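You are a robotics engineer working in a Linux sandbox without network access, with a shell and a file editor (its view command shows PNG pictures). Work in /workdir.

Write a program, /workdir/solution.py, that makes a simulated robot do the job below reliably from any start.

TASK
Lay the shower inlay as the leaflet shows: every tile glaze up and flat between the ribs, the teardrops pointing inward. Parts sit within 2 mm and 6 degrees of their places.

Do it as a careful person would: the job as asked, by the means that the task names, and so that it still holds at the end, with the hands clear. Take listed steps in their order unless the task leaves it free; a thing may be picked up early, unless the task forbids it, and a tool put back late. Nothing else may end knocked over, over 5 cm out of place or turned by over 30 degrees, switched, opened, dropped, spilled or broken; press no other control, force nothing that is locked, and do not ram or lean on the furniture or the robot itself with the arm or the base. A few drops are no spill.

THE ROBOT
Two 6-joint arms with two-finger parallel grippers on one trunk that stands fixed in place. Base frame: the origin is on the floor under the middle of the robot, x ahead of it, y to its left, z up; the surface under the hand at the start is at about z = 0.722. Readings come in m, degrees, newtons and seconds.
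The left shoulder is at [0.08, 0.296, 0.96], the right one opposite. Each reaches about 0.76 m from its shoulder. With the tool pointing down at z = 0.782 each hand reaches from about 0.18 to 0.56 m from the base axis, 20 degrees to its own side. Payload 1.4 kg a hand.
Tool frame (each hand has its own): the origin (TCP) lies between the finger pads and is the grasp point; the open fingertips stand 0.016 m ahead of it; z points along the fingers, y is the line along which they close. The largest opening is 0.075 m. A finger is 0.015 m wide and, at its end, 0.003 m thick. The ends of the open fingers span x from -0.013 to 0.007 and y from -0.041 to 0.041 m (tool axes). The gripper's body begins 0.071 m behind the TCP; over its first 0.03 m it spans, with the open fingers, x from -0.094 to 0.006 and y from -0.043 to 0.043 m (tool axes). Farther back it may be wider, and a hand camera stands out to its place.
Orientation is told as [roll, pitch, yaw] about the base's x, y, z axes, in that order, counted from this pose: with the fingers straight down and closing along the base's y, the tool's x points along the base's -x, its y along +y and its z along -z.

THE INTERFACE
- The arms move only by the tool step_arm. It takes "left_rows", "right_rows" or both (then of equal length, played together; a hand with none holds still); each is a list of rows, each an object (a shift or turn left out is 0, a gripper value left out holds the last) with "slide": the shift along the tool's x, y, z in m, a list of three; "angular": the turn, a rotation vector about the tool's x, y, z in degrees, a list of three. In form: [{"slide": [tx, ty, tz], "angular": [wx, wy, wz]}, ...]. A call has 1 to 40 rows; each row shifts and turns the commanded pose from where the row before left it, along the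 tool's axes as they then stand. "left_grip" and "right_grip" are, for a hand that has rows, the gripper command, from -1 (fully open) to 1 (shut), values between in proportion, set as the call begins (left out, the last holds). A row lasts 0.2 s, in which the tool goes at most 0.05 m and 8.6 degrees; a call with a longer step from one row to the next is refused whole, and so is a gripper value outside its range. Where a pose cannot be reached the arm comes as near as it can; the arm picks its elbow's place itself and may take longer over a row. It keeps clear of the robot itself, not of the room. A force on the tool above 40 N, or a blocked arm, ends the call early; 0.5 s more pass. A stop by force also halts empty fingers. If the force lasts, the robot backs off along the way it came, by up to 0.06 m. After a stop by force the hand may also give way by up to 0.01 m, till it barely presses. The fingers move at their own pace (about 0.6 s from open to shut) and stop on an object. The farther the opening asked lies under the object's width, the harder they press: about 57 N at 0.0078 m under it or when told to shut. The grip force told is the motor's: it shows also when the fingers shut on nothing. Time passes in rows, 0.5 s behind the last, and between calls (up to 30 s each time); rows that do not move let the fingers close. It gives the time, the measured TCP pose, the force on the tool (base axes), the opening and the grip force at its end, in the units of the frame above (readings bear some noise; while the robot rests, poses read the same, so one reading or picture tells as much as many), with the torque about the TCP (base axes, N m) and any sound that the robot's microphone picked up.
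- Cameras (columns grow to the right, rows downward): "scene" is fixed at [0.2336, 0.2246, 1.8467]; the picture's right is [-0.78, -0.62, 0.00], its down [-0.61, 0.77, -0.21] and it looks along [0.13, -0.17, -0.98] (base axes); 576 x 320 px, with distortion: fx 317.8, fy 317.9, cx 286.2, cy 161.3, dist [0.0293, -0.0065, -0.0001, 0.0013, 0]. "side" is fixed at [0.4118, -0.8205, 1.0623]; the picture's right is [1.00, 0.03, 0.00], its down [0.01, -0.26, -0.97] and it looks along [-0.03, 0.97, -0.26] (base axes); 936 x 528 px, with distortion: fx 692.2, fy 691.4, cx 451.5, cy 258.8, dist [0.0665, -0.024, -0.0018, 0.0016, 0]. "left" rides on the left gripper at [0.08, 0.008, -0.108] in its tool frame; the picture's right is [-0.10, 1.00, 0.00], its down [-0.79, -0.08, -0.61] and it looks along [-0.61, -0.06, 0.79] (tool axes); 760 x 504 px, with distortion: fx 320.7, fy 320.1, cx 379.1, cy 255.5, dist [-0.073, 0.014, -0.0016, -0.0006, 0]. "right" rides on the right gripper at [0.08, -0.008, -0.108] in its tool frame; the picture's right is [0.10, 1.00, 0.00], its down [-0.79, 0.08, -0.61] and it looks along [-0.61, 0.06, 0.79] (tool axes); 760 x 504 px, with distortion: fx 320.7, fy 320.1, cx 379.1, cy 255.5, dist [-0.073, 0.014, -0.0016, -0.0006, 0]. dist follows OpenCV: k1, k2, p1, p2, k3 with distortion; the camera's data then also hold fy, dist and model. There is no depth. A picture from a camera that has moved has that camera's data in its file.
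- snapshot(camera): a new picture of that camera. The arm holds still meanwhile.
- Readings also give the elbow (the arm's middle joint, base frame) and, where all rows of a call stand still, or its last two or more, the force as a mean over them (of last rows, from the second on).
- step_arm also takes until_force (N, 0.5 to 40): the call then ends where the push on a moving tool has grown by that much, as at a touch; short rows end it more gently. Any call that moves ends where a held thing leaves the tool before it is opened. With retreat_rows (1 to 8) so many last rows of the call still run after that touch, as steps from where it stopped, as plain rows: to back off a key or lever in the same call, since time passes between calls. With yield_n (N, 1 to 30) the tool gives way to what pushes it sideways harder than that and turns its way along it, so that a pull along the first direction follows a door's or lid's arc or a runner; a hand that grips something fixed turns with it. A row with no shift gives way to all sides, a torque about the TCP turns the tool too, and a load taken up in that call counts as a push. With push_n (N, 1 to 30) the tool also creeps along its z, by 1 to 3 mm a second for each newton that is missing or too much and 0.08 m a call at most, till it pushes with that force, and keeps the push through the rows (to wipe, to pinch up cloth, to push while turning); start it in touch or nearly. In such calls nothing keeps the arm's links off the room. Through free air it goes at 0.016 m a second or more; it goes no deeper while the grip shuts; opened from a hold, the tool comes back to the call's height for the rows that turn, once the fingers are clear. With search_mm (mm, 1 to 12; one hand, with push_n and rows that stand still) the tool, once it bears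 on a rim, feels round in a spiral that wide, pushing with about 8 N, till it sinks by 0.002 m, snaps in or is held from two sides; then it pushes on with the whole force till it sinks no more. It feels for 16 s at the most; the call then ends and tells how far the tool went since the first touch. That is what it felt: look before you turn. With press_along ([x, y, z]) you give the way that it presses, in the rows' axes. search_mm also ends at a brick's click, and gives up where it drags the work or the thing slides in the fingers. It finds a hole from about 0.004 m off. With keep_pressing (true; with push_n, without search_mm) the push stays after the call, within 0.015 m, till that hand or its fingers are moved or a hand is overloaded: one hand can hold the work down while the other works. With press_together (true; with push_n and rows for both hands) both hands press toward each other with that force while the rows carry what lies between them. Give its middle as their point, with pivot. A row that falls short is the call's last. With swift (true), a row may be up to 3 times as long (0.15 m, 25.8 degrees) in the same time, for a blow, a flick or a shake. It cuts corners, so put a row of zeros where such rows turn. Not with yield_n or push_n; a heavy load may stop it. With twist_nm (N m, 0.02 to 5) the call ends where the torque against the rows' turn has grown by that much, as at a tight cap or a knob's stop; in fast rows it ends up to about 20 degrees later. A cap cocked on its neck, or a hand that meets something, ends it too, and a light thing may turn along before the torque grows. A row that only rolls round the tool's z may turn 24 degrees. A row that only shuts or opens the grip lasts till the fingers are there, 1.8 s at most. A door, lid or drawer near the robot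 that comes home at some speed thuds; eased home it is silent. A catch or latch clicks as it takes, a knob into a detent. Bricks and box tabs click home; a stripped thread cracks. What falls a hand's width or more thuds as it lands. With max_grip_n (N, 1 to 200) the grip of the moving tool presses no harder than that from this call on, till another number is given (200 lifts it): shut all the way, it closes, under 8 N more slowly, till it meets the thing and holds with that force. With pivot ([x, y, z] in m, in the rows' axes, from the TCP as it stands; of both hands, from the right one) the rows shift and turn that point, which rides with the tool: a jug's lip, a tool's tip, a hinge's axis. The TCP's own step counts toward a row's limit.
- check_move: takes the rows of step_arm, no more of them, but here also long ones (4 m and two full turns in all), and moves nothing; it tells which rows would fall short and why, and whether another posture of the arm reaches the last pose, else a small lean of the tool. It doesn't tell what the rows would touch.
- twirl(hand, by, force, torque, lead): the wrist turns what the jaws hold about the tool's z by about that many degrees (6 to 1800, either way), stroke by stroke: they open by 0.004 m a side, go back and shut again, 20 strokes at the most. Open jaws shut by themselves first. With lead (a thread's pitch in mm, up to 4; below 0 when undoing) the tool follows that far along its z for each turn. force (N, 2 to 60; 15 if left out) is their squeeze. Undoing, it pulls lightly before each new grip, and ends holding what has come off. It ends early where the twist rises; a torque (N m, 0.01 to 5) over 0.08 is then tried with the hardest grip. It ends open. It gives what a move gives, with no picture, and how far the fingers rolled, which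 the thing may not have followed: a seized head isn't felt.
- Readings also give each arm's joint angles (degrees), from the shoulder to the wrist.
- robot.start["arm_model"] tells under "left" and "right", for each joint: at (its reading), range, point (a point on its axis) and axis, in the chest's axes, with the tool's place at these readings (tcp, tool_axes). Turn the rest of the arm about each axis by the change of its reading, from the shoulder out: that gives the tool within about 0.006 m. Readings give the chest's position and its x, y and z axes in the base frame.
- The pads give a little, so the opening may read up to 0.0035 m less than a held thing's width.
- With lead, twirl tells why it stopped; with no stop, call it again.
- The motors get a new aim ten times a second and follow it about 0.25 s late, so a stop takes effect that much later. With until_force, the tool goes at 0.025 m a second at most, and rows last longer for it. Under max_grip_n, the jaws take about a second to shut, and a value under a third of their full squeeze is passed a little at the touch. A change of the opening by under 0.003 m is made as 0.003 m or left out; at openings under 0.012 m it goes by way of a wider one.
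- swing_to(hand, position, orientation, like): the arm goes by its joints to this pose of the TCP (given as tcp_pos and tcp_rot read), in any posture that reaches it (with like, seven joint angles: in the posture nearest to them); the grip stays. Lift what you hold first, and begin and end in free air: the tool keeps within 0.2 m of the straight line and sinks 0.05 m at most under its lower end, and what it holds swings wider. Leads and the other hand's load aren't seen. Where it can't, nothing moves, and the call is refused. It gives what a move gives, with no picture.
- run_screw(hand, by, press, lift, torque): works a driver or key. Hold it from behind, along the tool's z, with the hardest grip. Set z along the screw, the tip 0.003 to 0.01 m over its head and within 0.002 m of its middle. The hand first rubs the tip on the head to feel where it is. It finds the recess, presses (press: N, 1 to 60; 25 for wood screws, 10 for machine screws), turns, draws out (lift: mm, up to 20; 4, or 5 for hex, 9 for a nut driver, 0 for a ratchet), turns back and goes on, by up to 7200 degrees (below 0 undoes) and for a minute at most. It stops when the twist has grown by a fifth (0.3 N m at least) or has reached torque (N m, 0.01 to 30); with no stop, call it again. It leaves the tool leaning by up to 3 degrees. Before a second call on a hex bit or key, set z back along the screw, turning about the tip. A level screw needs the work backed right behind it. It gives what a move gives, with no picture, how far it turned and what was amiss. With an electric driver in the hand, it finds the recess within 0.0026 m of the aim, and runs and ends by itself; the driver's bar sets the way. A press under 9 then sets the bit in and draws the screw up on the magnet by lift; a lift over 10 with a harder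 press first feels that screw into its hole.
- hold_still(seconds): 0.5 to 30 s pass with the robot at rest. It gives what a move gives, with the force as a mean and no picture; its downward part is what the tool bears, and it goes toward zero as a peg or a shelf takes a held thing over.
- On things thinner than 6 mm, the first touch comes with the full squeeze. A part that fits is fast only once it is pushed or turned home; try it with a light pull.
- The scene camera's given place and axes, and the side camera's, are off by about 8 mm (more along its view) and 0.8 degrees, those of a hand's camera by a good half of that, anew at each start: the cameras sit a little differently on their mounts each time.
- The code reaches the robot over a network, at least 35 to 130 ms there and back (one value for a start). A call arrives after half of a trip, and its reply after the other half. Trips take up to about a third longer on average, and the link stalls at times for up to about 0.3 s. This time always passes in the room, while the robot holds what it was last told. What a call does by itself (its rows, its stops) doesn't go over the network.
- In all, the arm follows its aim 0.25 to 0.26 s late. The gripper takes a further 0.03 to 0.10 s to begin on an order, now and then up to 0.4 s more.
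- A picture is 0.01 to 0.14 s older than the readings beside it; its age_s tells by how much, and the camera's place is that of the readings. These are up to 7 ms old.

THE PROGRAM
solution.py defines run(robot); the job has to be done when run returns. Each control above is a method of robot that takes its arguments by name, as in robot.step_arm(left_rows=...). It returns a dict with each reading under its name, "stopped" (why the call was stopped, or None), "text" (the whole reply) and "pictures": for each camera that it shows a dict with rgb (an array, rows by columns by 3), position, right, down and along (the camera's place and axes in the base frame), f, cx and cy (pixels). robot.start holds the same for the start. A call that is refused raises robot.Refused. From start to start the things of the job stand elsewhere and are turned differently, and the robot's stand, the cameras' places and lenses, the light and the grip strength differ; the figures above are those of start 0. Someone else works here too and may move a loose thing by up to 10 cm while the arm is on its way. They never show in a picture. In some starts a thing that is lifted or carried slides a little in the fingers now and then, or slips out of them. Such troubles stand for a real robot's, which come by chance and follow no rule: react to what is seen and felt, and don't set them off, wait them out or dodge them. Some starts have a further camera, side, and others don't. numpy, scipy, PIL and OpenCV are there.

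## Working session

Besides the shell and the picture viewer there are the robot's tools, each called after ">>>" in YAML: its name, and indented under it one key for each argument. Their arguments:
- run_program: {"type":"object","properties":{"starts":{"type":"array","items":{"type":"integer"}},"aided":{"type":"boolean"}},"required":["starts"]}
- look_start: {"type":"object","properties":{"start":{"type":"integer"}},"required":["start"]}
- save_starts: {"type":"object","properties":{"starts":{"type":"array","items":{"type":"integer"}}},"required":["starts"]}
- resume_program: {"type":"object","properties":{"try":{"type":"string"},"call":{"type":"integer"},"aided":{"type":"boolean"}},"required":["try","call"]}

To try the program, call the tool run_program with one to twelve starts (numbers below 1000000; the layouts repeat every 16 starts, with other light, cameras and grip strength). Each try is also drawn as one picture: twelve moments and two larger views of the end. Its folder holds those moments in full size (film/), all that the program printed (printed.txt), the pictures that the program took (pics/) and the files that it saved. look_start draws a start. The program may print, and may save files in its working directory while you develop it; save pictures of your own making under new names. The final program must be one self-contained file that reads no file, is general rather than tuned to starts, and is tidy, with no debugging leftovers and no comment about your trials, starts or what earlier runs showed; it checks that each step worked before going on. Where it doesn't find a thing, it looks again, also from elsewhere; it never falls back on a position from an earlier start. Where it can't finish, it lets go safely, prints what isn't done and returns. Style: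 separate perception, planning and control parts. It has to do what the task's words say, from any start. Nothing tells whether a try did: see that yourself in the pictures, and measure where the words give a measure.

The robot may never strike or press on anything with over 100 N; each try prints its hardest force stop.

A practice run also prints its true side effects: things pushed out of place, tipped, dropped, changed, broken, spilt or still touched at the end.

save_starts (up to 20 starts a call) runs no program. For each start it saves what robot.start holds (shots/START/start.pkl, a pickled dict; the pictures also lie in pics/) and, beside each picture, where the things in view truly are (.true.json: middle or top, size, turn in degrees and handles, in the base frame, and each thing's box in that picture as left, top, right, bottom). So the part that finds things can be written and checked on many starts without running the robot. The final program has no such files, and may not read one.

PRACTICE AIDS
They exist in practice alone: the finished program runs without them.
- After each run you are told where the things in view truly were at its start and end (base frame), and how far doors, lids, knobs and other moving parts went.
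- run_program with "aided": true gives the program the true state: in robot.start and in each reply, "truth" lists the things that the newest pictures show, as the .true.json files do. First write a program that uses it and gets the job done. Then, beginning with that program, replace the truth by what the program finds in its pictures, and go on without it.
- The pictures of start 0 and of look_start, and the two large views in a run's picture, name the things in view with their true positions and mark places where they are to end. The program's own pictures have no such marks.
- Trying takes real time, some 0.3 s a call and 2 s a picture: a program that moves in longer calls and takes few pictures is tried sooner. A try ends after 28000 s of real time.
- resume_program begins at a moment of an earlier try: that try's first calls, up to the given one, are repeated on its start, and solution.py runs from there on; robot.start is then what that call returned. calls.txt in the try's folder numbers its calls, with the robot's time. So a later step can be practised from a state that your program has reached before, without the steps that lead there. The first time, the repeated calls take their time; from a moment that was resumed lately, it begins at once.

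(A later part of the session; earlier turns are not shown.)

```bash
cd /workdir && cat src/30_vision.py src/40_detect.py
```

```text
# ======================================================================================
# Perception: pictures and edge fits
# ======================================================================================

OPPONENT = np.array([[0.2, 0.2, 0.2], [0.7, -0.7, 0.0], [0.3, 0.3, -0.6]], np.float32)
TONES = np.array(list(COLOURS.values())) @ OPPONENT.T
GLAZES = [MATERIALS.index(kind) for kind in SHAPES]


def camera_pose(picture):
    u, _, vt = np.linalg.svd(np.c_[picture["right"], picture["down"], picture["along"]])
    return pose(u @ vt, picture["position"])


def pick_pixels(image, pixels):
    pixels = pixels.astype(np.float32)
    return cv2.remap(image, pixels, None, cv2.INTER_CUBIC, borderMode=cv2.BORDER_REPLICATE)


def finger_outlines(opening):
    return [(FINGER + [0, opening / 2, 0]) * [1, side, 1] for side in (-1, 1)]


class View:
    """A hand camera's picture, with the hand's pose and how uncertain that pose is."""

    def __init__(self, picture, hand, covariance, mount, opening):
        self.rgb = np.asarray(picture["rgb"])
        self.tones = cv2.GaussianBlur(self.rgb.astype(np.float32) @ OPPONENT.T, (0, 0), 0.6)
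        self.focal = np.array([picture["f"], picture.get("fy", picture["f"])])
        self.centre = np.array([picture["cx"], picture["cy"]])
        self.distortion = list(picture.get("dist", [0] * 4))[:4]
        self.hand, self.covariance = hand, covariance
        self.mount, self.opening = mount, opening
        self.free = self._beside_gripper()
        self.sure = self.on_tray = False
        self.surprise = 0.0

    def camera(self):
        return self.hand @ self.mount

    def project(self, points):
        """Pixels of points given in the camera's frame."""
        k1, k2, p1, p2 = self.distortion
        depth = np.maximum(points[..., 2], 1e-3)
        x, y = np.clip(points[..., 0] / depth, -2, 2), np.clip(points[..., 1] / depth, -2, 2)
        r = x * x + y * y
        gain = 1 + r * (k1 + r * k2) + 2 * (p1 * y + p2 * x)
        return np.stack([x * gain + p2 * r, y * gain + p1 * r], -1) * self.focal + self.centre

    def pixels_of(self, points):
        return self.project(apply(invert(self.camera()), points))

    def is_free(self, pixels):
        last = np.array(self.free.shape[::-1]) - 1
        index = np.clip(np.round(pixels).astype(int), 0, last)
        return self.free[index[..., 1], index[..., 0]]

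    def _beside_gripper(self):
        covered = np.zeros(self.rgb.shape[:2], np.uint8)
        covered[[0, -1]] = covered[:, [0, -1]] = 1
        half = max(self.opening / 2 + 25 * MM, 50 * MM)
        body = np.array([[-4 * MM, -half, 70 * MM], [-4 * MM, half, 70 * MM],
                         [60 * MM, half, 110 * MM], [60 * MM, -half, 110 * MM]])
        for outline in finger_outlines(self.opening) + [body]:
            if outline is not body:
                outline = np.r_[outline, outline[[-1, 0]] + [50 * MM, 0, 35 * MM]]
            pixels = self.project(apply(invert(self.mount), outline))
            cv2.fillPoly(covered, [np.round(pixels).astype(np.int32)], 1)
        return cv2.dilate(covered, cv2.getStructuringElement(cv2.MORPH_ELLIPSE, (7, 7))) == 0


def first_hits(solids, directions):
    """For rays (x, y, 1) from the camera: the index of the nearest solid, or -1, and its depth."""
    order = np.argsort(directions[:, 0])
    rays = np.c_[directions[order], np.ones(len(order))]
    across = rays[:, 0].copy()
    depth, hit = np.full(len(rays), np.inf), np.full(len(rays), -1)
    for number, (solid, frame) in enumerate(solids):
        corners = apply(frame, solid.corners)
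        if corners[:, 2].max() < 0.01:
            continue
        outline = corners[:, :2] / np.maximum(corners[:, 2:], 1e-3)
        low, high = outline.min(0), outline.max(0)
        first, last = np.searchsorted(across, (low[0], high[0]))
        down = rays[first:last, 1]
        near = first + np.flatnonzero((down >= low[1]) & (down <= high[1]))
        if not len(near):
            continue
        normals = solid.planes[:, :3] @ frame[:3, :3].T
        slope = normals @ rays[near].T + 1e-12
        reach = (normals @ frame[:3, 3] - solid.planes[:, 3])[:, None] / slope
        enter = np.where(slope < 0, reach, 0).max(0)
        closer = (enter < np.where(slope > 0, reach, np.inf).min(0)) & (enter < depth[near])
        depth[near[closer]], hit[near[closer]] = enter[closer], number
    hit[order], depth[order] = hit.copy(), depth.copy()
    return hit, depth


def solids_of(bodies, camera):
    frames = [invert(camera) @ body.pose for body in bodies]
    return [(solid, frame) for body, frame in zip(bodies, frames) for solid in body.model.solids]


def materials_of(solids, hit):
    return np.array([solid.material for solid, _ in solids] + [MATERIALS.index("wood")])[hit]


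class Edges:
    """The points at which the fitted bodies should show an edge in a view."""

    STEP = 3.0
    PROBES = np.array([-1.6, -0.3, 0.5, 2.0])

    def __init__(self, view, fitted, others):
        bodies = list(fitted) + list(others)
        solids = solids_of(bodies, view.camera())
        first = np.cumsum([0] + [len(body.model.solids) for body in bodies])
        rows = np.concatenate([self._outline(view, body.model, solids[first[k]][1], k, first[k])
                               for k, body in enumerate(fitted)])
        probes = rows[:, 6:8] + self.PROBES[:, None, None] * rows[:, 8:10] / view.focal[0]
        hit = first_hits(solids, probes.reshape(-1, 2))[0].reshape(4, -1)
        material = materials_of(solids, hit)
        rimmed = np.isin(material[1], GLAZES) & (hit[2] == hit[1] - 1)
        clean = ((hit[1] == rows[:, 11]) & (material[0] == material[1])
                 & (material[1] != material[2]) & ((material[2] == material[3]) | rimmed))
        rows = rows[clean]
        self.points, self.tangents, self.outward = rows[:, :3], rows[:, 3:6], rows[:, 8:10]
        self.owner = rows[:, 10].astype(int)
        self.inside, self.outside = material[1::2, clean]

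    def _outline(self, view, model, frame, owner, first):
        sight = invert(frame)[:3, 3] - model.points
        rim = np.flatnonzero((sight * model.left).sum(1) * (sight * model.right).sum(1) < 0)
        points = apply(frame, model.points[rim])
        tangents = model.tangents[rim] @ frame[:3, :3].T
        pixels = view.project(points)
        scale = norm(view.project(points + tangents * MM) - pixels) / MM + 1e-9
        stride = np.clip(np.round(self.STEP / scale / model.SPACING), 1, 99)
        keep = ((points[:, 2] > 0.02) & view.is_free(pixels) & (model.rank[rim] % stride == 0)
                & (model.to_corner[rim] * scale > 1.8))
        rim, points, tangents = rim[keep], points[keep], tangents[keep]
        normal = np.cross(points, tangents)
        bulge = (model.left[rim] + model.right[rim]) @ frame[:3, :3].T
        outward = unit(normal[:, :2]) * np.sign((normal * bulge).sum(1))[:, None]
        return np.c_[points, tangents, points[:, :2] / points[:, 2:], outward,
                     np.full(len(rim), owner), first + model.solid[rim]]

    def place(self, frames, vectors, shifted=True):
        """Carry each point or direction by the frame of the body that it belongs to."""
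        own = np.array(frames)[self.owner]
        return np.einsum("nij,nj->ni", own[:, :3, :3], vectors) + own[:, :3, 3] * shifted


def search_edges(view, pixels, normals, contrast, reach):
    """How far along each normal a step of the given colour contrast lies, and how clear it is."""
    steps = np.arange(-reach - 1.5, reach + 1.51, 0.5)
    line = pixels[:, None] + steps[:, None] * normals[:, None]
    along = (normals @ [[0, 1], [-1, 0]])[:, None]
    profile = sum(pick_pixels(view.tones, line + k * along) for k in (-1, 0, 1)) / 3
    level = np.einsum("ntc,nc->nt", profile, unit(contrast))
    fall = level[:, :-4] - level[:, 4:]
    before, here, after = fall[:, :-2], fall[:, 1:-1], fall[:, 2:]
    steps = steps[3:-3]
    merit = here * (here >= before) * (here >= after) * np.exp(-0.5 * (steps / reach) ** 2)
    best = np.arange(len(pixels)), merit.argmax(1)
    bend = np.minimum(before[best] - 2 * here[best] + after[best], -1e-6)
    offset = steps[best[1]] + np.clip(0.25 * (before[best] - after[best]) / bend, -0.5, 0.5)
    clarity = np.clip((here[best] / np.maximum(norm(contrast), 30) - 0.08) / 0.22, 0, 1)
    return offset, clarity * (merit.max(1) > 0)


def match_edges(view, edges, pixels, normals, reach):
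    """Search for a model's edges. A glaze may shine, and what lies beside it may be in shadow."""
    inside, outside = TONES[edges.inside], TONES[edges.outside]
    glazed = np.isin(edges.inside, GLAZES)
    shown = pick_pixels(view.tones, (pixels - (reach + 1.5) * normals)[:, None])[:, 0]
    inside[glazed] = shown[glazed]
    offset, clarity = search_edges(view, pixels, normals, inside - outside, reach)
    near = np.flatnonzero(glazed & (edges.outside != MATERIALS.index("wood")))
    if len(near):
        shadow, depth = search_edges(view, pixels[near], normals[near], (inside - outside / 4)[near], reach)
        better = (depth > clarity[near] + 0.3) | (depth > 0.7) & (np.abs(shadow) < np.abs(offset[near]) - 0.5)
        offset[near[better]], clarity[near[better]] = shadow[better], depth[better]
    return pixels + offset[:, None] * normals, clarity


def pixel_gradient(view, points, normals):
    base = view.project(points)
    return np.stack([((view.project(points + 1e-6 * axis) - base) * normals).sum(1) * 1e6
                     for axis in np.eye(3)], 1)


def fit(view, bodies, others=(), reaches=(6, 4, 2.5, 2), hold_camera=False):
    """Move the hand and the bodies, each within its spread, till their edges meet the picture's.

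    The unknowns are the hand's twist and, for each body, its twist and an offset in pixels
    that takes up the blur. Sets each body's score: the share of its edges that was found.
    """
    count = 6 + 7 * len(bodies)
    prior = np.zeros((count, count))
    prior[:6, :6] = np.eye(6) * 1e14 if hold_camera else np.linalg.inv(view.covariance)
    for k, body in enumerate(bodies):
        deviation = np.r_[np.full(6, 1e-7) if body.spread is None else body.spread, 0.2]
        block = slice(6 + 7 * k, 13 + 7 * k)
        axes = np.eye(7)
        axes[:3, :3] = axes[3:6, 3:6] = (view.hand if body.in_hand else body.pose)[:3, :3]
        prior[block, block] = axes @ np.diag(deviation ** -2.0) @ axes.T
        body.score, body.seen = 0.0, 0
    hand_before, poses_before = view.hand, [body.pose for body in bodies]
    free = np.array([not body.in_hand for body in bodies])
    state, edges = np.zeros(count), None
    for turn, reach in enumerate(reaches):
        if turn % 2 == 0:
            edges = Edges(view, bodies, others)
        if len(edges.owner) < 4:
            return
        frames = [invert(view.camera()) @ body.pose for body in bodies]
        if turn % 2 == 0:
            local = edges.place(invert(frames), edges.points)
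            tangents = edges.tangents
        points = edges.place(frames, local)
        pixels = view.project(points)
        normals = unit(view.project(points + 1e-5 * tangents) - pixels) @ [[0, 1], [-1, 0]]
        normals *= np.sign((normals * edges.outward).sum(1))[:, None]
        found, clarity = match_edges(view, edges, pixels, normals, reach)
        for step in range(4):
            camera = view.camera()
            world = edges.place([body.pose for body in bodies], local)
            points = apply(invert(camera), world)
            miss = ((found - view.project(points)) * normals).sum(1) - state[12::7][edges.owner]
            weight = clarity / (1 + (miss / max(0.5, 0.5 * reach * 0.6 ** step)) ** 2)
            slope = pixel_gradient(view, points, normals) @ camera[:3, :3].T
            origins = np.array([body.pose[:3, 3] for body in bodies])[edges.owner]
            by_hand = -np.c_[np.cross(world - view.hand[:3, 3], slope), slope]
            by_body = np.c_[np.cross(world - origins, slope), slope, np.ones(len(miss))]
            jacobian = np.c_[by_hand * free[edges.owner, None], by_body]
            normal, pull = prior.copy(), -prior @ state
            for k in np.unique(edges.owner):
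                own = edges.owner == k
                index = np.r_[:6, 6 + 7 * k:13 + 7 * k]
                weighted = jacobian[own].T * weight[own]
                normal[np.ix_(index, index)] += weighted @ jacobian[own]
                pull[index] += weighted @ miss[own]
            state += np.linalg.solve(normal, pull)
            view.hand = displace(hand_before, state[:6])
            for k, body in enumerate(bodies):
                body.pose = displace(poses_before[k], state[6 + 7 * k:])
                if body.in_hand:
                    body.pose = view.hand @ invert(hand_before) @ body.pose
    if not hold_camera:
        view.covariance = np.linalg.inv(normal)[:6, :6]
    for k, body in enumerate(bodies):
        own = edges.owner == k
        body.seen = own.sum()
        body.score = (clarity * (np.abs(miss) < 1))[own].sum() / max(body.seen, 1)
    return edges, pixels, miss, clarity


def finger_points(opening):
    """Points along both fingers' outlines, and the outlines' directions there."""
    points, tangents = [], []
    for side, outline in zip((-1, 1), finger_outlines(opening)):
        for start, end, count in zip(outline, outline[1:], (18, 5, 2, 10, 14)):
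            part = np.arange(1, count + 1)[:, None] / (count + 1)
            points.append(start + part * (end - start))
            tangents.append(np.tile(side * (end - start), (count, 1)))
    return np.concatenate(points), unit(np.concatenate(tangents))


def find_mount(views):
    """The camera's pose on the hand, from the fingers' outlines at several openings."""
    def outline(view, frame):
        points, tangents = finger_points(view.opening)
        seen = apply(frame, points)
        pixels = view.project(seen)
        along = view.project(apply(frame, points + 1e-5 * tangents)) - pixels
        return seen, pixels, unit(along) @ [[0, -1], [1, 0]]

    nominal = invert(views[0].mount)
    lateral, depth = np.arange(-14, 14.1, 1) * MM, np.arange(-32, 32.1, 2) * MM
    grid = np.array(list(itertools.product(lateral, lateral, depth)))
    merit = 0
    for view in views:
        seen, _, normals = outline(view, nominal)
        light = cv2.GaussianBlur(np.minimum(view.tones[..., 0], 70), (0, 0), 1.5)
        pixels = view.project(seen[::2] + grid[:, None]).astype(np.float32)
        for axis, gradient in enumerate(np.gradient(light)[::-1]):
            merit = merit + cv2.remap(gradient, pixels, None, cv2.INTER_LINEAR) @ normals[::2, axis]
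    state = np.r_[0, 0, 0, grid[merit.argmax()]]
    prior = np.diag(np.r_[[0.5 * DEG] * 3, [8 * MM] * 3] ** -2.0)
    for reach in (4, 3, 3, 2, 2, 2):
        frame = displace(nominal, state)
        normal, pull, hits = prior.copy(), -prior @ state, []
        for view in views:
            seen, pixels, normals = outline(view, frame)
            darker = np.tile([-40.0, 0, 0], (len(seen), 1))
            miss, clarity = search_edges(view, pixels, normals, darker, reach)
            slope = pixel_gradient(view, seen, normals)
            jacobian = np.c_[np.cross(seen - frame[:3, 3], slope), slope]
            weighted = jacobian.T * 4 * clarity / (1 + (2 * miss / reach) ** 2)
            normal += weighted @ jacobian
            pull += weighted @ miss
            hits.append(clarity * (np.abs(miss) < 0.8))
        state += np.linalg.solve(normal, pull)
    return invert(displace(nominal, state)), np.mean(hits)


# ======================================================================================
# Perception: finding things
# ======================================================================================

class TopView:
    """A view redrawn as seen from above on a level plane; rows run along x, columns along y."""

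    def __init__(self, view, height, step, radius=0.42):
        camera = view.camera()
        above = camera[2, 3] - height
        radius = min(radius, 2.6 * above)
        self.step, self.corner = step, camera[:2, 3] - radius
        line = np.arange(0, 2 * radius, step, dtype=np.float32) - np.float32(radius)
        x, y = np.meshgrid(line, line, indexing="ij")
        sight = np.stack([x, y, np.full_like(x, -above)], -1) @ camera[:3, :3].astype(np.float32)
        pixels = view.project(sight)
        self.valid = view.is_free(pixels) & (sight[..., 2] > 0.02) & (np.hypot(x, y) < radius)
        self.rgb = pick_pixels(cv2.GaussianBlur(view.rgb, (0, 0), 0.8), pixels).astype(np.float32)

    def point(self, cell):
        return self.corner + np.asarray(cell) * self.step

    def cell(self, point):
        return (np.asarray(point)[..., :2] - self.corner) / self.step


def disc(diameter):
    return cv2.getStructuringElement(cv2.MORPH_ELLIPSE, (diameter, diameter))


def tray_stencil(yaw, scale, step):
    half, fine = int(0.17 / step), 4
    image = np.zeros(((2 * half + 1) * fine,) * 2, np.float32)
    for solid in TRAY_MODEL.solids:
        if solid.edges:
            cells = (solid.corners @ attitude(yaw).T)[:, 1::-1] * scale / step + half + 0.5
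            cv2.fillConvexPoly(image, cv2.convexHull((cells * fine).astype(np.int32)), 1.0)
    image = cv2.resize(image, None, fx=1 / fine, fy=1 / fine, interpolation=cv2.INTER_AREA)
    image = cv2.GaussianBlur(image, (0, 0), 1.0)
    return unit((image - image.mean()).ravel()).reshape(image.shape)


def guess_trays(view):
    """Likely poses of the tray, from the thin coloured lines of its ribs and rim."""
    top = TopView(view, FLOOR + RIDGE, MM)
    tones = top.rgb @ OPPONENT.T
    lines = cv2.morphologyEx(norm(tones[..., 1:]), cv2.MORPH_TOPHAT, disc(11))
    lines = np.minimum(lines, 30) * cv2.erode(top.valid.astype(np.uint8), disc(7))
    lines = cv2.resize(lines, None, fx=0.5, fy=0.5, interpolation=cv2.INTER_AREA)
    margin = int(0.17 / (2 * MM))
    lines = np.pad(cv2.GaussianBlur(lines, (0, 0), 1.0), margin)
    eye, guesses = view.camera()[:3, 3], []
    for yaw, scale in itertools.product(np.arange(-90, 90, 4.5) * DEG, (0.94, 1, 1.06)):
        match = cv2.matchTemplate(lines, tray_stencil(yaw, scale, 2 * MM), cv2.TM_CCORR)
        cell = np.array(np.unravel_index(match.argmax(), match.shape))
        middle = eye + (np.r_[top.point(2 * cell + 0.5), FLOOR] - eye) / scale
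        guesses.append((match.max(), flat(*middle, yaw)))
    return [where for _, where in sorted(guesses, key=lambda guess: -guess[0])[:4]]


def tints(rgb):
    """Logarithms of red over green, of blue over green and of green."""
    red, green, blue = np.moveaxis(np.log(np.maximum(rgb, 0) + 8), -1, 0)
    return np.stack([red - green, blue - green, green], -1)


def wood_tint(top):
    samples = tints(top.rgb[::3, ::3][top.valid[::3, ::3]])
    tint = tints(np.array(COLOURS["wood"], np.float32))
    for width in (0.15, 0.12, 0.1, 0.08):
        near = samples[norm(samples[:, :2] - tint[:2]) < width]
        tint = np.median(near, axis=0) if len(near) > 200 else tint
    return tint


def peaks(merit, floor, apart):
    best = (merit > floor) & (merit == cv2.dilate(merit, np.ones((apart, apart))))
    cells = np.argwhere(best)
    return cells[np.argsort(-merit[best])][:14]


def guess_tiles(top, wood):
    """Shapes and rough poses of patches that have a tile's size and lie on bare wood."""
    tint = tints(top.rgb) - wood
    unlike = np.clip((norm(tint[..., :2]) - 0.08) / 0.1, 0, 1)
    unlike = np.maximum(unlike, np.clip((-tint[..., 2] - 0.7) / 0.3, 0, 1)) * top.valid

    def share(image, kernel):
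        kernel = kernel.astype(np.float32) / kernel.sum()
        seen = cv2.filter2D(top.valid.astype(np.float32), -1, kernel, borderType=0)
        total = cv2.filter2D(image.astype(np.float32), -1, kernel, borderType=0)
        return total / np.maximum(seen, 1e-3), seen

    guesses = []
    for shape, bright in (("octagon", 0), ("dot", 1)):
        size = SIZES[shape][0]
        line = np.arange(-int(0.9 * size / top.step) - 3, int(0.9 * size / top.step) + 4) * top.step
        radius = np.hypot(*np.meshgrid(line, line))
        ring = (radius > 0.55 * size + 4 * MM) & (radius < 0.55 * size + 12 * MM)
        inside, seen = share(unlike, radius < 0.5 * size)
        merit = (inside - share(unlike, ring)[0]) * (seen > 0.7)
        guesses += [(shape, top.point(cell), None) for cell in peaks(merit, 0.42, 13)]
    green = ((tint[..., 0] < -0.3) & (tint[..., 1] < 0.1 - 0.25 * tint[..., 0]) & top.valid)
    count, labels, stats, _ = cv2.connectedComponentsWithStats(green.astype(np.uint8))
    for label in np.flatnonzero(stats[:, cv2.CC_STAT_AREA] * top.step ** 2 > 600 * MM ** 2):
        points = top.point(np.argwhere(labels == label))
        axes = np.linalg.svd(points - points.mean(0), full_matrices=False)[2]
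        low, high = np.percentile(points @ axes.T, (0.3, 99.7), axis=0)
        length, width = high - low
        missing = SIZES["strip"][0] - length
        if width < 24 * MM and -20 * MM < missing < 170 * MM:
            for end in (0,) if missing < 10 * MM else (-0.5, 0.5):
                middle = ((low + high) / 2 + [end * missing, 0]) @ axes
                guesses.append(("strip", middle, np.arctan2(axes[0, 1], axes[0, 0])))
    return guesses


def face_tints(view, tile, points):
    """The tints at points of a tile's glaze, and which of these points show."""
    pixels = view.pixels_of(apply(tile.pose, np.c_[points, np.full(len(points), tile.height)]))
    rgb = pick_pixels(view.rgb, pixels[:, None])[:, 0].astype(np.float32)
    return tints(rgb), view.is_free(pixels)


def circle(radius, count=48):
    angle = np.arange(count) * 2 * np.pi / count
    return radius * np.c_[np.cos(angle), np.sin(angle)]


def glaze_kind(view, tile, wood):
    """Which glaze a tile has, by its tint beside the wood's; glare only makes it paler."""
    points = circle(5 * MM if tile.shape == "dot" else 0.41 * tile.width) * [tile.length / tile.width, 1]
    tint, shows = face_tints(view, tile, points)
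    if shows.mean() < (0.15 if tile.shape == "strip" else 0.4):
        return None
    redder, bluer, lighter = np.median(tint[shows], axis=0) - wood
    if tile.shape == "strip":
        return "green" if bluer < 0.18 else None
    if tile.shape == "dot":
        if bluer < -0.1 and lighter > -0.4:
            return "yellow"
        return "black" if -0.35 < redder < 0.05 and 0.08 < bluer < 0.55 and lighter < 0.1 else None
    if redder > 0.05:
        return "red"
    if bluer > 0.5 or drop_heading(view, tile) is not None:
        return "blue"
    return "white" if lighter > 0 and bluer > 0.1 and shows.mean() > 0.6 else None


def drop_heading(view, tile):
    """The turn from a blue tile's x to its teardrop's tip, or None where that is unclear."""
    points = np.concatenate([circle(radius) for radius in np.arange(4, 23, 2) * MM])
    tint, shows = face_tints(view, tile, points)
    if shows.mean() < 0.6:
        return None
    turns, matches = np.arange(8) * 45 * DEG, []
    for turn in turns:
        x, y = (points[shows] @ attitude(turn)[:2, :2]).T / MM
        drop = (np.hypot(x + 8.5, y) < 12) | ((x > -4) & (np.abs(y) < 0.445 * (21 - x)))
        matches.append(np.corrcoef(drop, -tint[shows, 1])[0, 1])
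    second, best = np.sort(matches)[-2:]
    return turns[np.argmax(matches)] if best > max(0.7, second + 0.1) else None


def outline_yaw(view, tile):
    """The turn about the vertical at which the glaze's outline meets the strongest edges."""
    rim = side_points(tile.shape, 7, 0.4 * MM).reshape(-1, 2)
    turns = np.arange(12) / 12 * 2 * np.pi / SYMMETRY[tile.shape]
    merits = []
    for turn in turns:
        frame = tile.pose @ flat(0, 0, tile.height, turn)
        sides = [view.pixels_of(apply(frame, np.c_[rim + side * unit(rim), 0 * rim[:, 0]]))
                 for side in (-1.2 * MM, 1.2 * MM)]
        inner, outer = pick_pixels(view.tones, np.array(sides))
        merits.append((norm(inner - outer) * view.is_free(sides[1])).sum())
    return turns[np.argmax(merits)]


def lies_on_wood(view, tile, wood):
    """Whether enough of the tile shows, with bare wood on every side that shows."""
    rim, least = side_points(tile.shape, 10), {"dot": 0.8, "octagon": 0.5, "strip": 0.15}[tile.shape]
    if face_tints(view, tile, rim.reshape(-1, 2))[1].mean() < least:
        return False
    bare = []
    for side in rim:
        around = prism(side + 13 * MM * unit(side.mean(0)), 0, tile.height)
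        pixels = view.pixels_of(apply(tile.pose, around)).reshape(2, -1, 2)
        tint = tints(pick_pixels(view.rgb, pixels).astype(np.float32)) - wood
        like = (norm(tint[..., :2]) < 0.16).any(0)[view.is_free(pixels).all(0)]
        bare.append(like.mean() if len(like) > 2 else 1.0)
    return min(bare[1::2]) > 0.3 if tile.shape == "strip" else np.mean(bare) > 0.4


def shows_end(view, tile):
    """Whether the picture tells where a strip lies along its length."""
    ends = np.outer((1, -1), (tile.length / 2 + 3 * MM, 0))
    return tile.shape != "strip" or face_tints(view, tile, ends)[1].any()


def find_tiles(view, tray):
    """The tiles that lie on the table in this view."""
    top = TopView(view, TABLE + 10 * MM, 2 * MM)
    wood, eye, tiles = wood_tint(top), view.camera()[:3, 3], []
    for shape, point, yaw in guess_tiles(top, wood):
        height = SIZES[shape][2]
        seen_at = 0.8 * height if yaw is None else height
        point = point + (eye[:2] - point) * (seen_at - 10 * MM) / (eye[2] - TABLE - 10 * MM)
        where = flat(*point, TABLE, yaw or 0.0)
        if (np.abs(invert(tray.pose) @ where)[:2, 3] < OUTER + 4 * MM).all():
            continue
        sample = {"strip": "green", "octagon": "white", "dot": "black"}[shape]
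        tile = Tile(sample, where, spread(0.3, 10, 4, 0.3))
        fit(view, [tile], reaches=(5, 3), hold_camera=True)
        if yaw is None:
            tile.pose = tile.pose @ flat(0, 0, 0, outline_yaw(view, tile))
        fit(view, [tile], reaches=(3, 2), hold_camera=True)
        least = 0.72 if shape == "dot" else 0.86
        if tile.score < least or tile.seen < 10 or not lies_on_wood(view, tile, wood):
            continue
        tile.kind = glaze_kind(view, tile, wood)
        turn = drop_heading(view, tile) if tile.kind == "blue" else 0.0
        if tile.kind and turn is not None:
            tile.model, tile.pose = TILE_MODELS[tile.kind], tile.pose @ flat(0, 0, 0, turn)
            tiles.append(tile)
    kept = []
    for tile in sorted(tiles, key=lambda tile: (tile.shape == "dot", -tile.score - 0.1 * shows_end(view, tile))):
        if all(gap_between(tile.footprint(), other.footprint()) > -5 * MM for other in kept):
            kept.append(tile)
    return kept
```

```bash
cd /workdir && cat src/42_strays.py src/45_world.py
```

```text
# ======================================================================================
# Perception: tiles that lie on other things
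# ======================================================================================

def surface(bodies, points):
    """The height of the uppermost thing at each point of the table."""
    far = 100.0
    above = pose(np.diag([1.0, -1, -1]), (0, 0, far))
    depth = first_hits(solids_of(bodies, above), points[:, :2] * [1, -1] / (far - TABLE))[1]
    return np.maximum(far - depth, TABLE)


def lay_on(tile, bodies):
    """The pose in which a tile, let down where it is, comes to rest on these bodies."""
    outline = tile_outline(tile.shape)
    grid = np.mgrid[-tile.length / 2:tile.length / 2:0.9 * MM, -tile.width / 2:tile.width / 2:0.9 * MM]
    grid, normals = grid.reshape(2, -1).T, outward_normals(outline)
    grid = grid[(grid @ normals.T < (outline * normals).sum(1)).all(1)]
    underside = np.r_[grid, side_points(tile.shape, 50).reshape(-1, 2)]
    centre, along = tile.pose[:2, 3], tile.pose[:3, 0]
    where = flat(*centre, TABLE, np.arctan2(along[1], along[0]))
    for _ in range(2):
        points = carry_outline(where, underside)
        points = np.c_[points - centre, surface(bodies, points)]
        planes = ConvexHull(np.r_[points, [[0, 0, 0]]]).equations
        planes = planes[planes[:, 2] > 0.5]
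        heights = -planes[:, 3] / planes[:, 2]
        up = planes[heights.argmin(), :3]
        side = unit(np.cross(up, along))
        where = pose(np.c_[np.cross(side, up), side, up], (*centre, heights.min()))
    return where


def seatings(kind, place, bodies):
    """A tile seated in its place, and the ways in which it could just have missed it."""
    outline, miss = tile_outline(SHAPES[kind]), 2.2 * MM
    turn = 2 * miss / norm(outline - np.roll(outline, 1, axis=0)).max()
    changes = [shift(*offset) for offset in circle(miss, 8)] + [flat(0, 0, 0, s * turn) for s in (-1, 1)]
    return [place] + [lay_on(Tile(kind, place @ change), bodies) for change in changes]


def score_poses(view, kind, poses, bodies):
    """How well a tile in each of these poses fits the picture, and how many of its edges show."""
    tiles = [Tile(kind, where, spread(0.2, 0.8, 0.45, 0.2)) for where in poses]
    for tile in tiles:
        fit(view, [tile], bodies, reaches=(2.5, 2), hold_camera=True)
    return np.array([(tile.score, tile.seen) for tile in tiles]).T


# ======================================================================================
# Perception: what is known of the table
# ======================================================================================

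class Slot:
    """A place in the tray, and the kind of tile that the leaflet puts there."""

    def __init__(self, kind, u, v, turn=0.0):
        self.kind, self.local = kind, flat(u, v, 0, turn)
        self.filled, self.nudges = False, 0

    def __str__(self):
        return "{} tile at ({:.0f}, {:.0f}) mm in the tray".format(self.kind, *self.local[:2, 3] / MM)


def leaflet_steps():
    signs = list(itertools.product((1, -1), repeat=2))
    return [
        [Slot("green", s * CHANNEL, 0, 90 * DEG) for s in (1, -1)],
        [Slot("red", 0, s * PITCH / 2) for s in (1, -1)],
        [Slot("white", 0, s * 1.5 * PITCH) for s in (1, -1)]
        + [Slot("white", s * PITCH, t * PITCH / 2) for s, t in signs],
        [Slot("blue", s * PITCH, t * 1.5 * PITCH, np.arctan2(-t, -s)) for s, t in signs],
        [Slot("black", s * PITCH / 2, t * PITCH, 45 * DEG) for s, t in signs]
        + [Slot("yellow", s * PITCH / 2, 0, 45 * DEG) for s in (1, -1)],
    ]


def share_in_view(view, tile):
    points = side_points(tile.shape, 8)[1::2].reshape(-1, 2)
    points = np.r_[points, points * 0.5]
    return face_tints(view, tile, points)[1].mean()


def sight_range(view, points):
    """The camera's distance from points, counted longer for a slanting sight."""
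    sight = view.camera()[:3, 3] - points
    return norm(sight) ** 2 / np.maximum(sight[..., 2], 0.01)


def on_the_table(where):
    return flat(*where[:2, 3], TABLE, angles_of(where)[0])


def agree(bodies):
    """Whether a fair part of these bodies' edges was found in the picture."""
    found = sum(body.score * body.seen for body in bodies)
    return found > max(12, 0.4 * sum(body.seen for body in bodies))


class World:
    """The tray, its slots and the loose tiles, kept up to date from the hands' pictures."""

    LAID = spread(0.2, 0.5, 0.45, 0.15)
    LOOSE = spread(0.15, 2, 3, 0.15)
    ASTRAY = spread(1, 2, 2, 0.6)
    HELD = np.array([0.2 * DEG, 0.4 * DEG, 0.3 * DEG, 2 * MM, 0.3 * MM, 0.4 * MM])
    SLID = HELD * [2, 5, 1, 1.5, 1, 3]
    CELLS = np.array(list(itertools.product(np.arange(0.2, 0.8, 0.04), np.arange(-0.6, 0.61, 0.04), [TABLE])))

    def __init__(self):
        self.tray, self.loose, self.mirages = None, [], []
        self.dropped = set()
        self.steps = leaflet_steps()
        self.slots = [slot for step in self.steps for slot in step]
        self.doubt = np.zeros(len(self.CELLS))

    def empty(self):
        return [slot for slot in self.slots if not slot.filled]

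    def missing(self):
        """The kinds of which fewer tiles are known than slots are left."""
        return set(Counter(slot.kind for slot in self.empty()) - Counter(tile.kind for tile in self.loose))

    def stray(self):
        """The topmost of the loose tiles that lie on the tray or on something else, or None."""
        return max((tile for tile in self.loose if not tile.on_table()), key=Tile.top, default=None)

    def slot_under(self, tile):
        """The empty slot that a tile has only just missed, or None."""
        for slot in self.empty():
            offset = invert(self.place_of(slot)) @ tile.pose
            turn = wrap(angles_of(offset)[0], 2 * np.pi / (1 if tile.kind == "blue" else SYMMETRY[tile.shape]))
            if slot.kind == tile.kind and norm(offset[:2, 3]) < 7 * MM and abs(turn) < 14 * DEG:
                return slot
        return None

    def suspect(self, point, radius, weight=1.0):
        """Note that a tile may lie near this point."""
        self.doubt += weight * np.exp(-0.5 * (norm((self.CELLS - point)[:, :2]) / radius) ** 2)

    def least_known(self):
        """The point round which a missing tile most likely lies; asking again gives another."""
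        nearness = np.exp(-0.5 * (norm(self.CELLS[:, None] - self.CELLS) / 0.07) ** 2)
        best = (nearness @ self.doubt).argmax()
        self.doubt *= 1 - 0.5 * nearness[best]
        return self.CELLS[best]

    def place_of(self, slot):
        return self.tray.pose @ slot.local

    def laid(self):
        return [Tile(slot.kind, self.place_of(slot), self.LAID) for slot in self.slots if slot.filled]

    def bodies(self):
        return [self.tray] + self.laid() + self.loose

    def find_tray(self, hand):
        """Fix the hand's pose by the tray; its first sighting sets the frame for both hands."""
        view = hand.view()
        start, covariance = view.hand, view.covariance

        def attempt(guess, reaches):
            tray = self.tray or Body(TRAY_MODEL, flat(*guess[:2, 3], FLOOR, angles_of(guess)[0]))
            turn = angles_of(invert(guess) @ tray.pose)[0]
            guess = guess @ flat(0, 0, 0, turn - wrap(turn, np.pi))
            view.hand, view.covariance = tray.pose @ invert(guess) @ start, covariance
            fit(view, [tray], reaches=reaches)
            return tray.score * (tray.seen > 150), start @ invert(view.hand) @ tray.pose

        def best(guesses, reaches):
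            return max((attempt(guess, reaches) for guess in guesses), key=lambda result: result[0])

        _, seen = best(guess_trays(view), (12, 10, 8, 6, 4, 2.5))
        lattice = itertools.product((-PITCH, 0, PITCH), repeat=2)
        score, seen = best([seen @ shift(u, v) for u, v in lattice], (3, 2))
        if score < 0.62:
            return False
        if self.tray is None:
            self.tray = Body(TRAY_MODEL, flat(*seen[:2, 3], FLOOR, angles_of(seen)[0]))
            self.suspect(seen[:3, 3], 0.3)
        attempt(seen, (3, 2))
        hand.calibration.learn(view)
        return True

    def look(self, hand, search=False):
        """Take a picture, and fit the hand, its load and the loose tiles to it."""
        view = hand.view()
        twins = self._locate(view, hand, (7, 5, 3, 2))
        if not view.sure or view.surprise > 40:
            hand.wait()
            view = hand.view()
            twins = self._locate(view, hand, (7, 5, 3, 2))
        if not view.sure:
            twins = self._locate(view, hand, (16, 12, 9, 6, 4, 2.5))
        if view.sure:
            hand.calibration.learn(view)
        if hand.load:
            self._follow_load(view, hand)
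        for tile, twin in twins.items():
            tile.score = twin.score * view.sure * (twin.seen >= 8)
            if tile.score > 0.7 and sight_range(view, tile.middle()) < max(tile.range, 0.3):
                tile.pose = on_the_table(twin.pose) if tile.on_table() else twin.pose
                tile.range = sight_range(view, tile.middle())
        if search:
            self._take_in(view, twins, find_tiles(view, self.tray))
        return view

    def _locate(self, view, hand, reaches):
        """Fit the hand to the known things; gives the loose tiles in view with their fitted twins."""
        view.hand, view.covariance = forecast, covariance = hand.where(), hand.calibration.uncertainty()
        marks = [Body(TRAY_MODEL, self.tray.pose)]
        marks += [tile for tile in self.laid() if share_in_view(view, tile) > 0]
        twins = {tile: tile.twin(spread=self.LOOSE if tile.on_table() else self.ASTRAY)
                 for tile in self.loose if share_in_view(view, tile) > 0.2}
        bodies = marks + list(twins.values())
        if hand.load:
            hand.load.pose = view.hand @ hand.grip
        fit(view, bodies + [hand.load] * bool(hand.load), reaches=reaches)
        view.sure = agree(bodies)
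        view.on_tray = view.sure and agree(marks)
        if not view.sure:
            view.hand, view.covariance = forecast, covariance
        change = twist_between(forecast, view.hand)
        view.surprise = change @ np.linalg.solve(covariance, change)
        return twins

    def _follow_load(self, view, hand):
        """Measure how a tile sits in the fingers: at the first look, and again if it has slid."""
        best, bonus = hand.load, 0.12 if hand.grip_seen else -1
        best.pose = view.hand @ hand.grip
        trials = [(0, self.HELD)] + [(slide * MM, self.SLID) for slide in (0, 4, -4, 9, -9)]
        for slide, deviation in trials:
            if best.score + bonus > 0.87:
                break
            twin = best.twin(view.hand @ shift(slide) @ hand.grip, deviation)
            twin.in_hand = True
            fit(view, [twin], self.bodies(), reaches=(4, 3, 2, 2), hold_camera=True)
            if twin.seen >= 8 and twin.score > best.score + bonus:
                best, bonus = twin, 0.12 * (deviation is self.HELD)
        hand.load.pose, hand.load.score = best.pose, best.score
        hand.grip, hand.grip_seen = invert(view.hand) @ best.pose, True

    def _take_in(self, view, known, found):
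        """Drop the tiles that have left their places, and add or renew those that were found."""
        shows = [view.is_free(view.pixels_of(self.CELLS + [x, y, 0])) for x, y in circle(0.03, 4)]
        quality = np.clip((0.62 - sight_range(view, self.CELLS)) / 0.25, 0, 1)
        self.doubt *= 1 - 0.85 * np.all(shows, axis=0) * quality
        for tile in known:
            if tile.score < 0.45 and share_in_view(view, tile) > 0.7 and sight_range(view, tile.middle()) < 0.5:
                self.lose(tile)
        for new in found:
            new.pose = on_the_table(new.pose)
            new.range = sight_range(view, new.middle()) / max(share_in_view(view, new), 0.1)
            new.range += not shows_end(view, new)
            rivals = [tile for tile in self.loose
                      if gap_between(tile.footprint(), new.footprint()) < -3 * MM]
            if (all(new.range < 1.2 * tile.range for tile in rivals)
                    and all(norm(new.middle() - point) > 8 * MM for point in self.mirages)):
                self.loose = [tile for tile in self.loose if tile not in rivals] + [new]

    def lose(self, tile):
        self.loose = [other for other in self.loose if other is not tile]
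        self.suspect(tile.middle(), 0.07, 2)
        if not tile.on_table():
            self.dropped.add(tile.kind)

    def nearest(self, tile, within):
        """The loose tile of the same kind that now lies where this one was, or None."""
        alike = [(norm(other.middle() - tile.middle()), k) for k, other in enumerate(self.loose)
                 if other.kind == tile.kind]
        return self.loose[min(alike)[1]] if alike and min(alike)[0] < within else None

    def obstacles(self, but=None):
        """Outlines and top heights of what stands on the table."""
        parts = [(TRAY_OUTLINE, RIDGE)] + [(outline, RIM) for outline in BARS + TRIANGLES]
        return ([(carry_outline(self.tray.pose, outline), FLOOR + height) for outline, height in parts]
                + [(tile.footprint(), tile.top()) for tile in self.loose + self.laid() if tile is not but])
```

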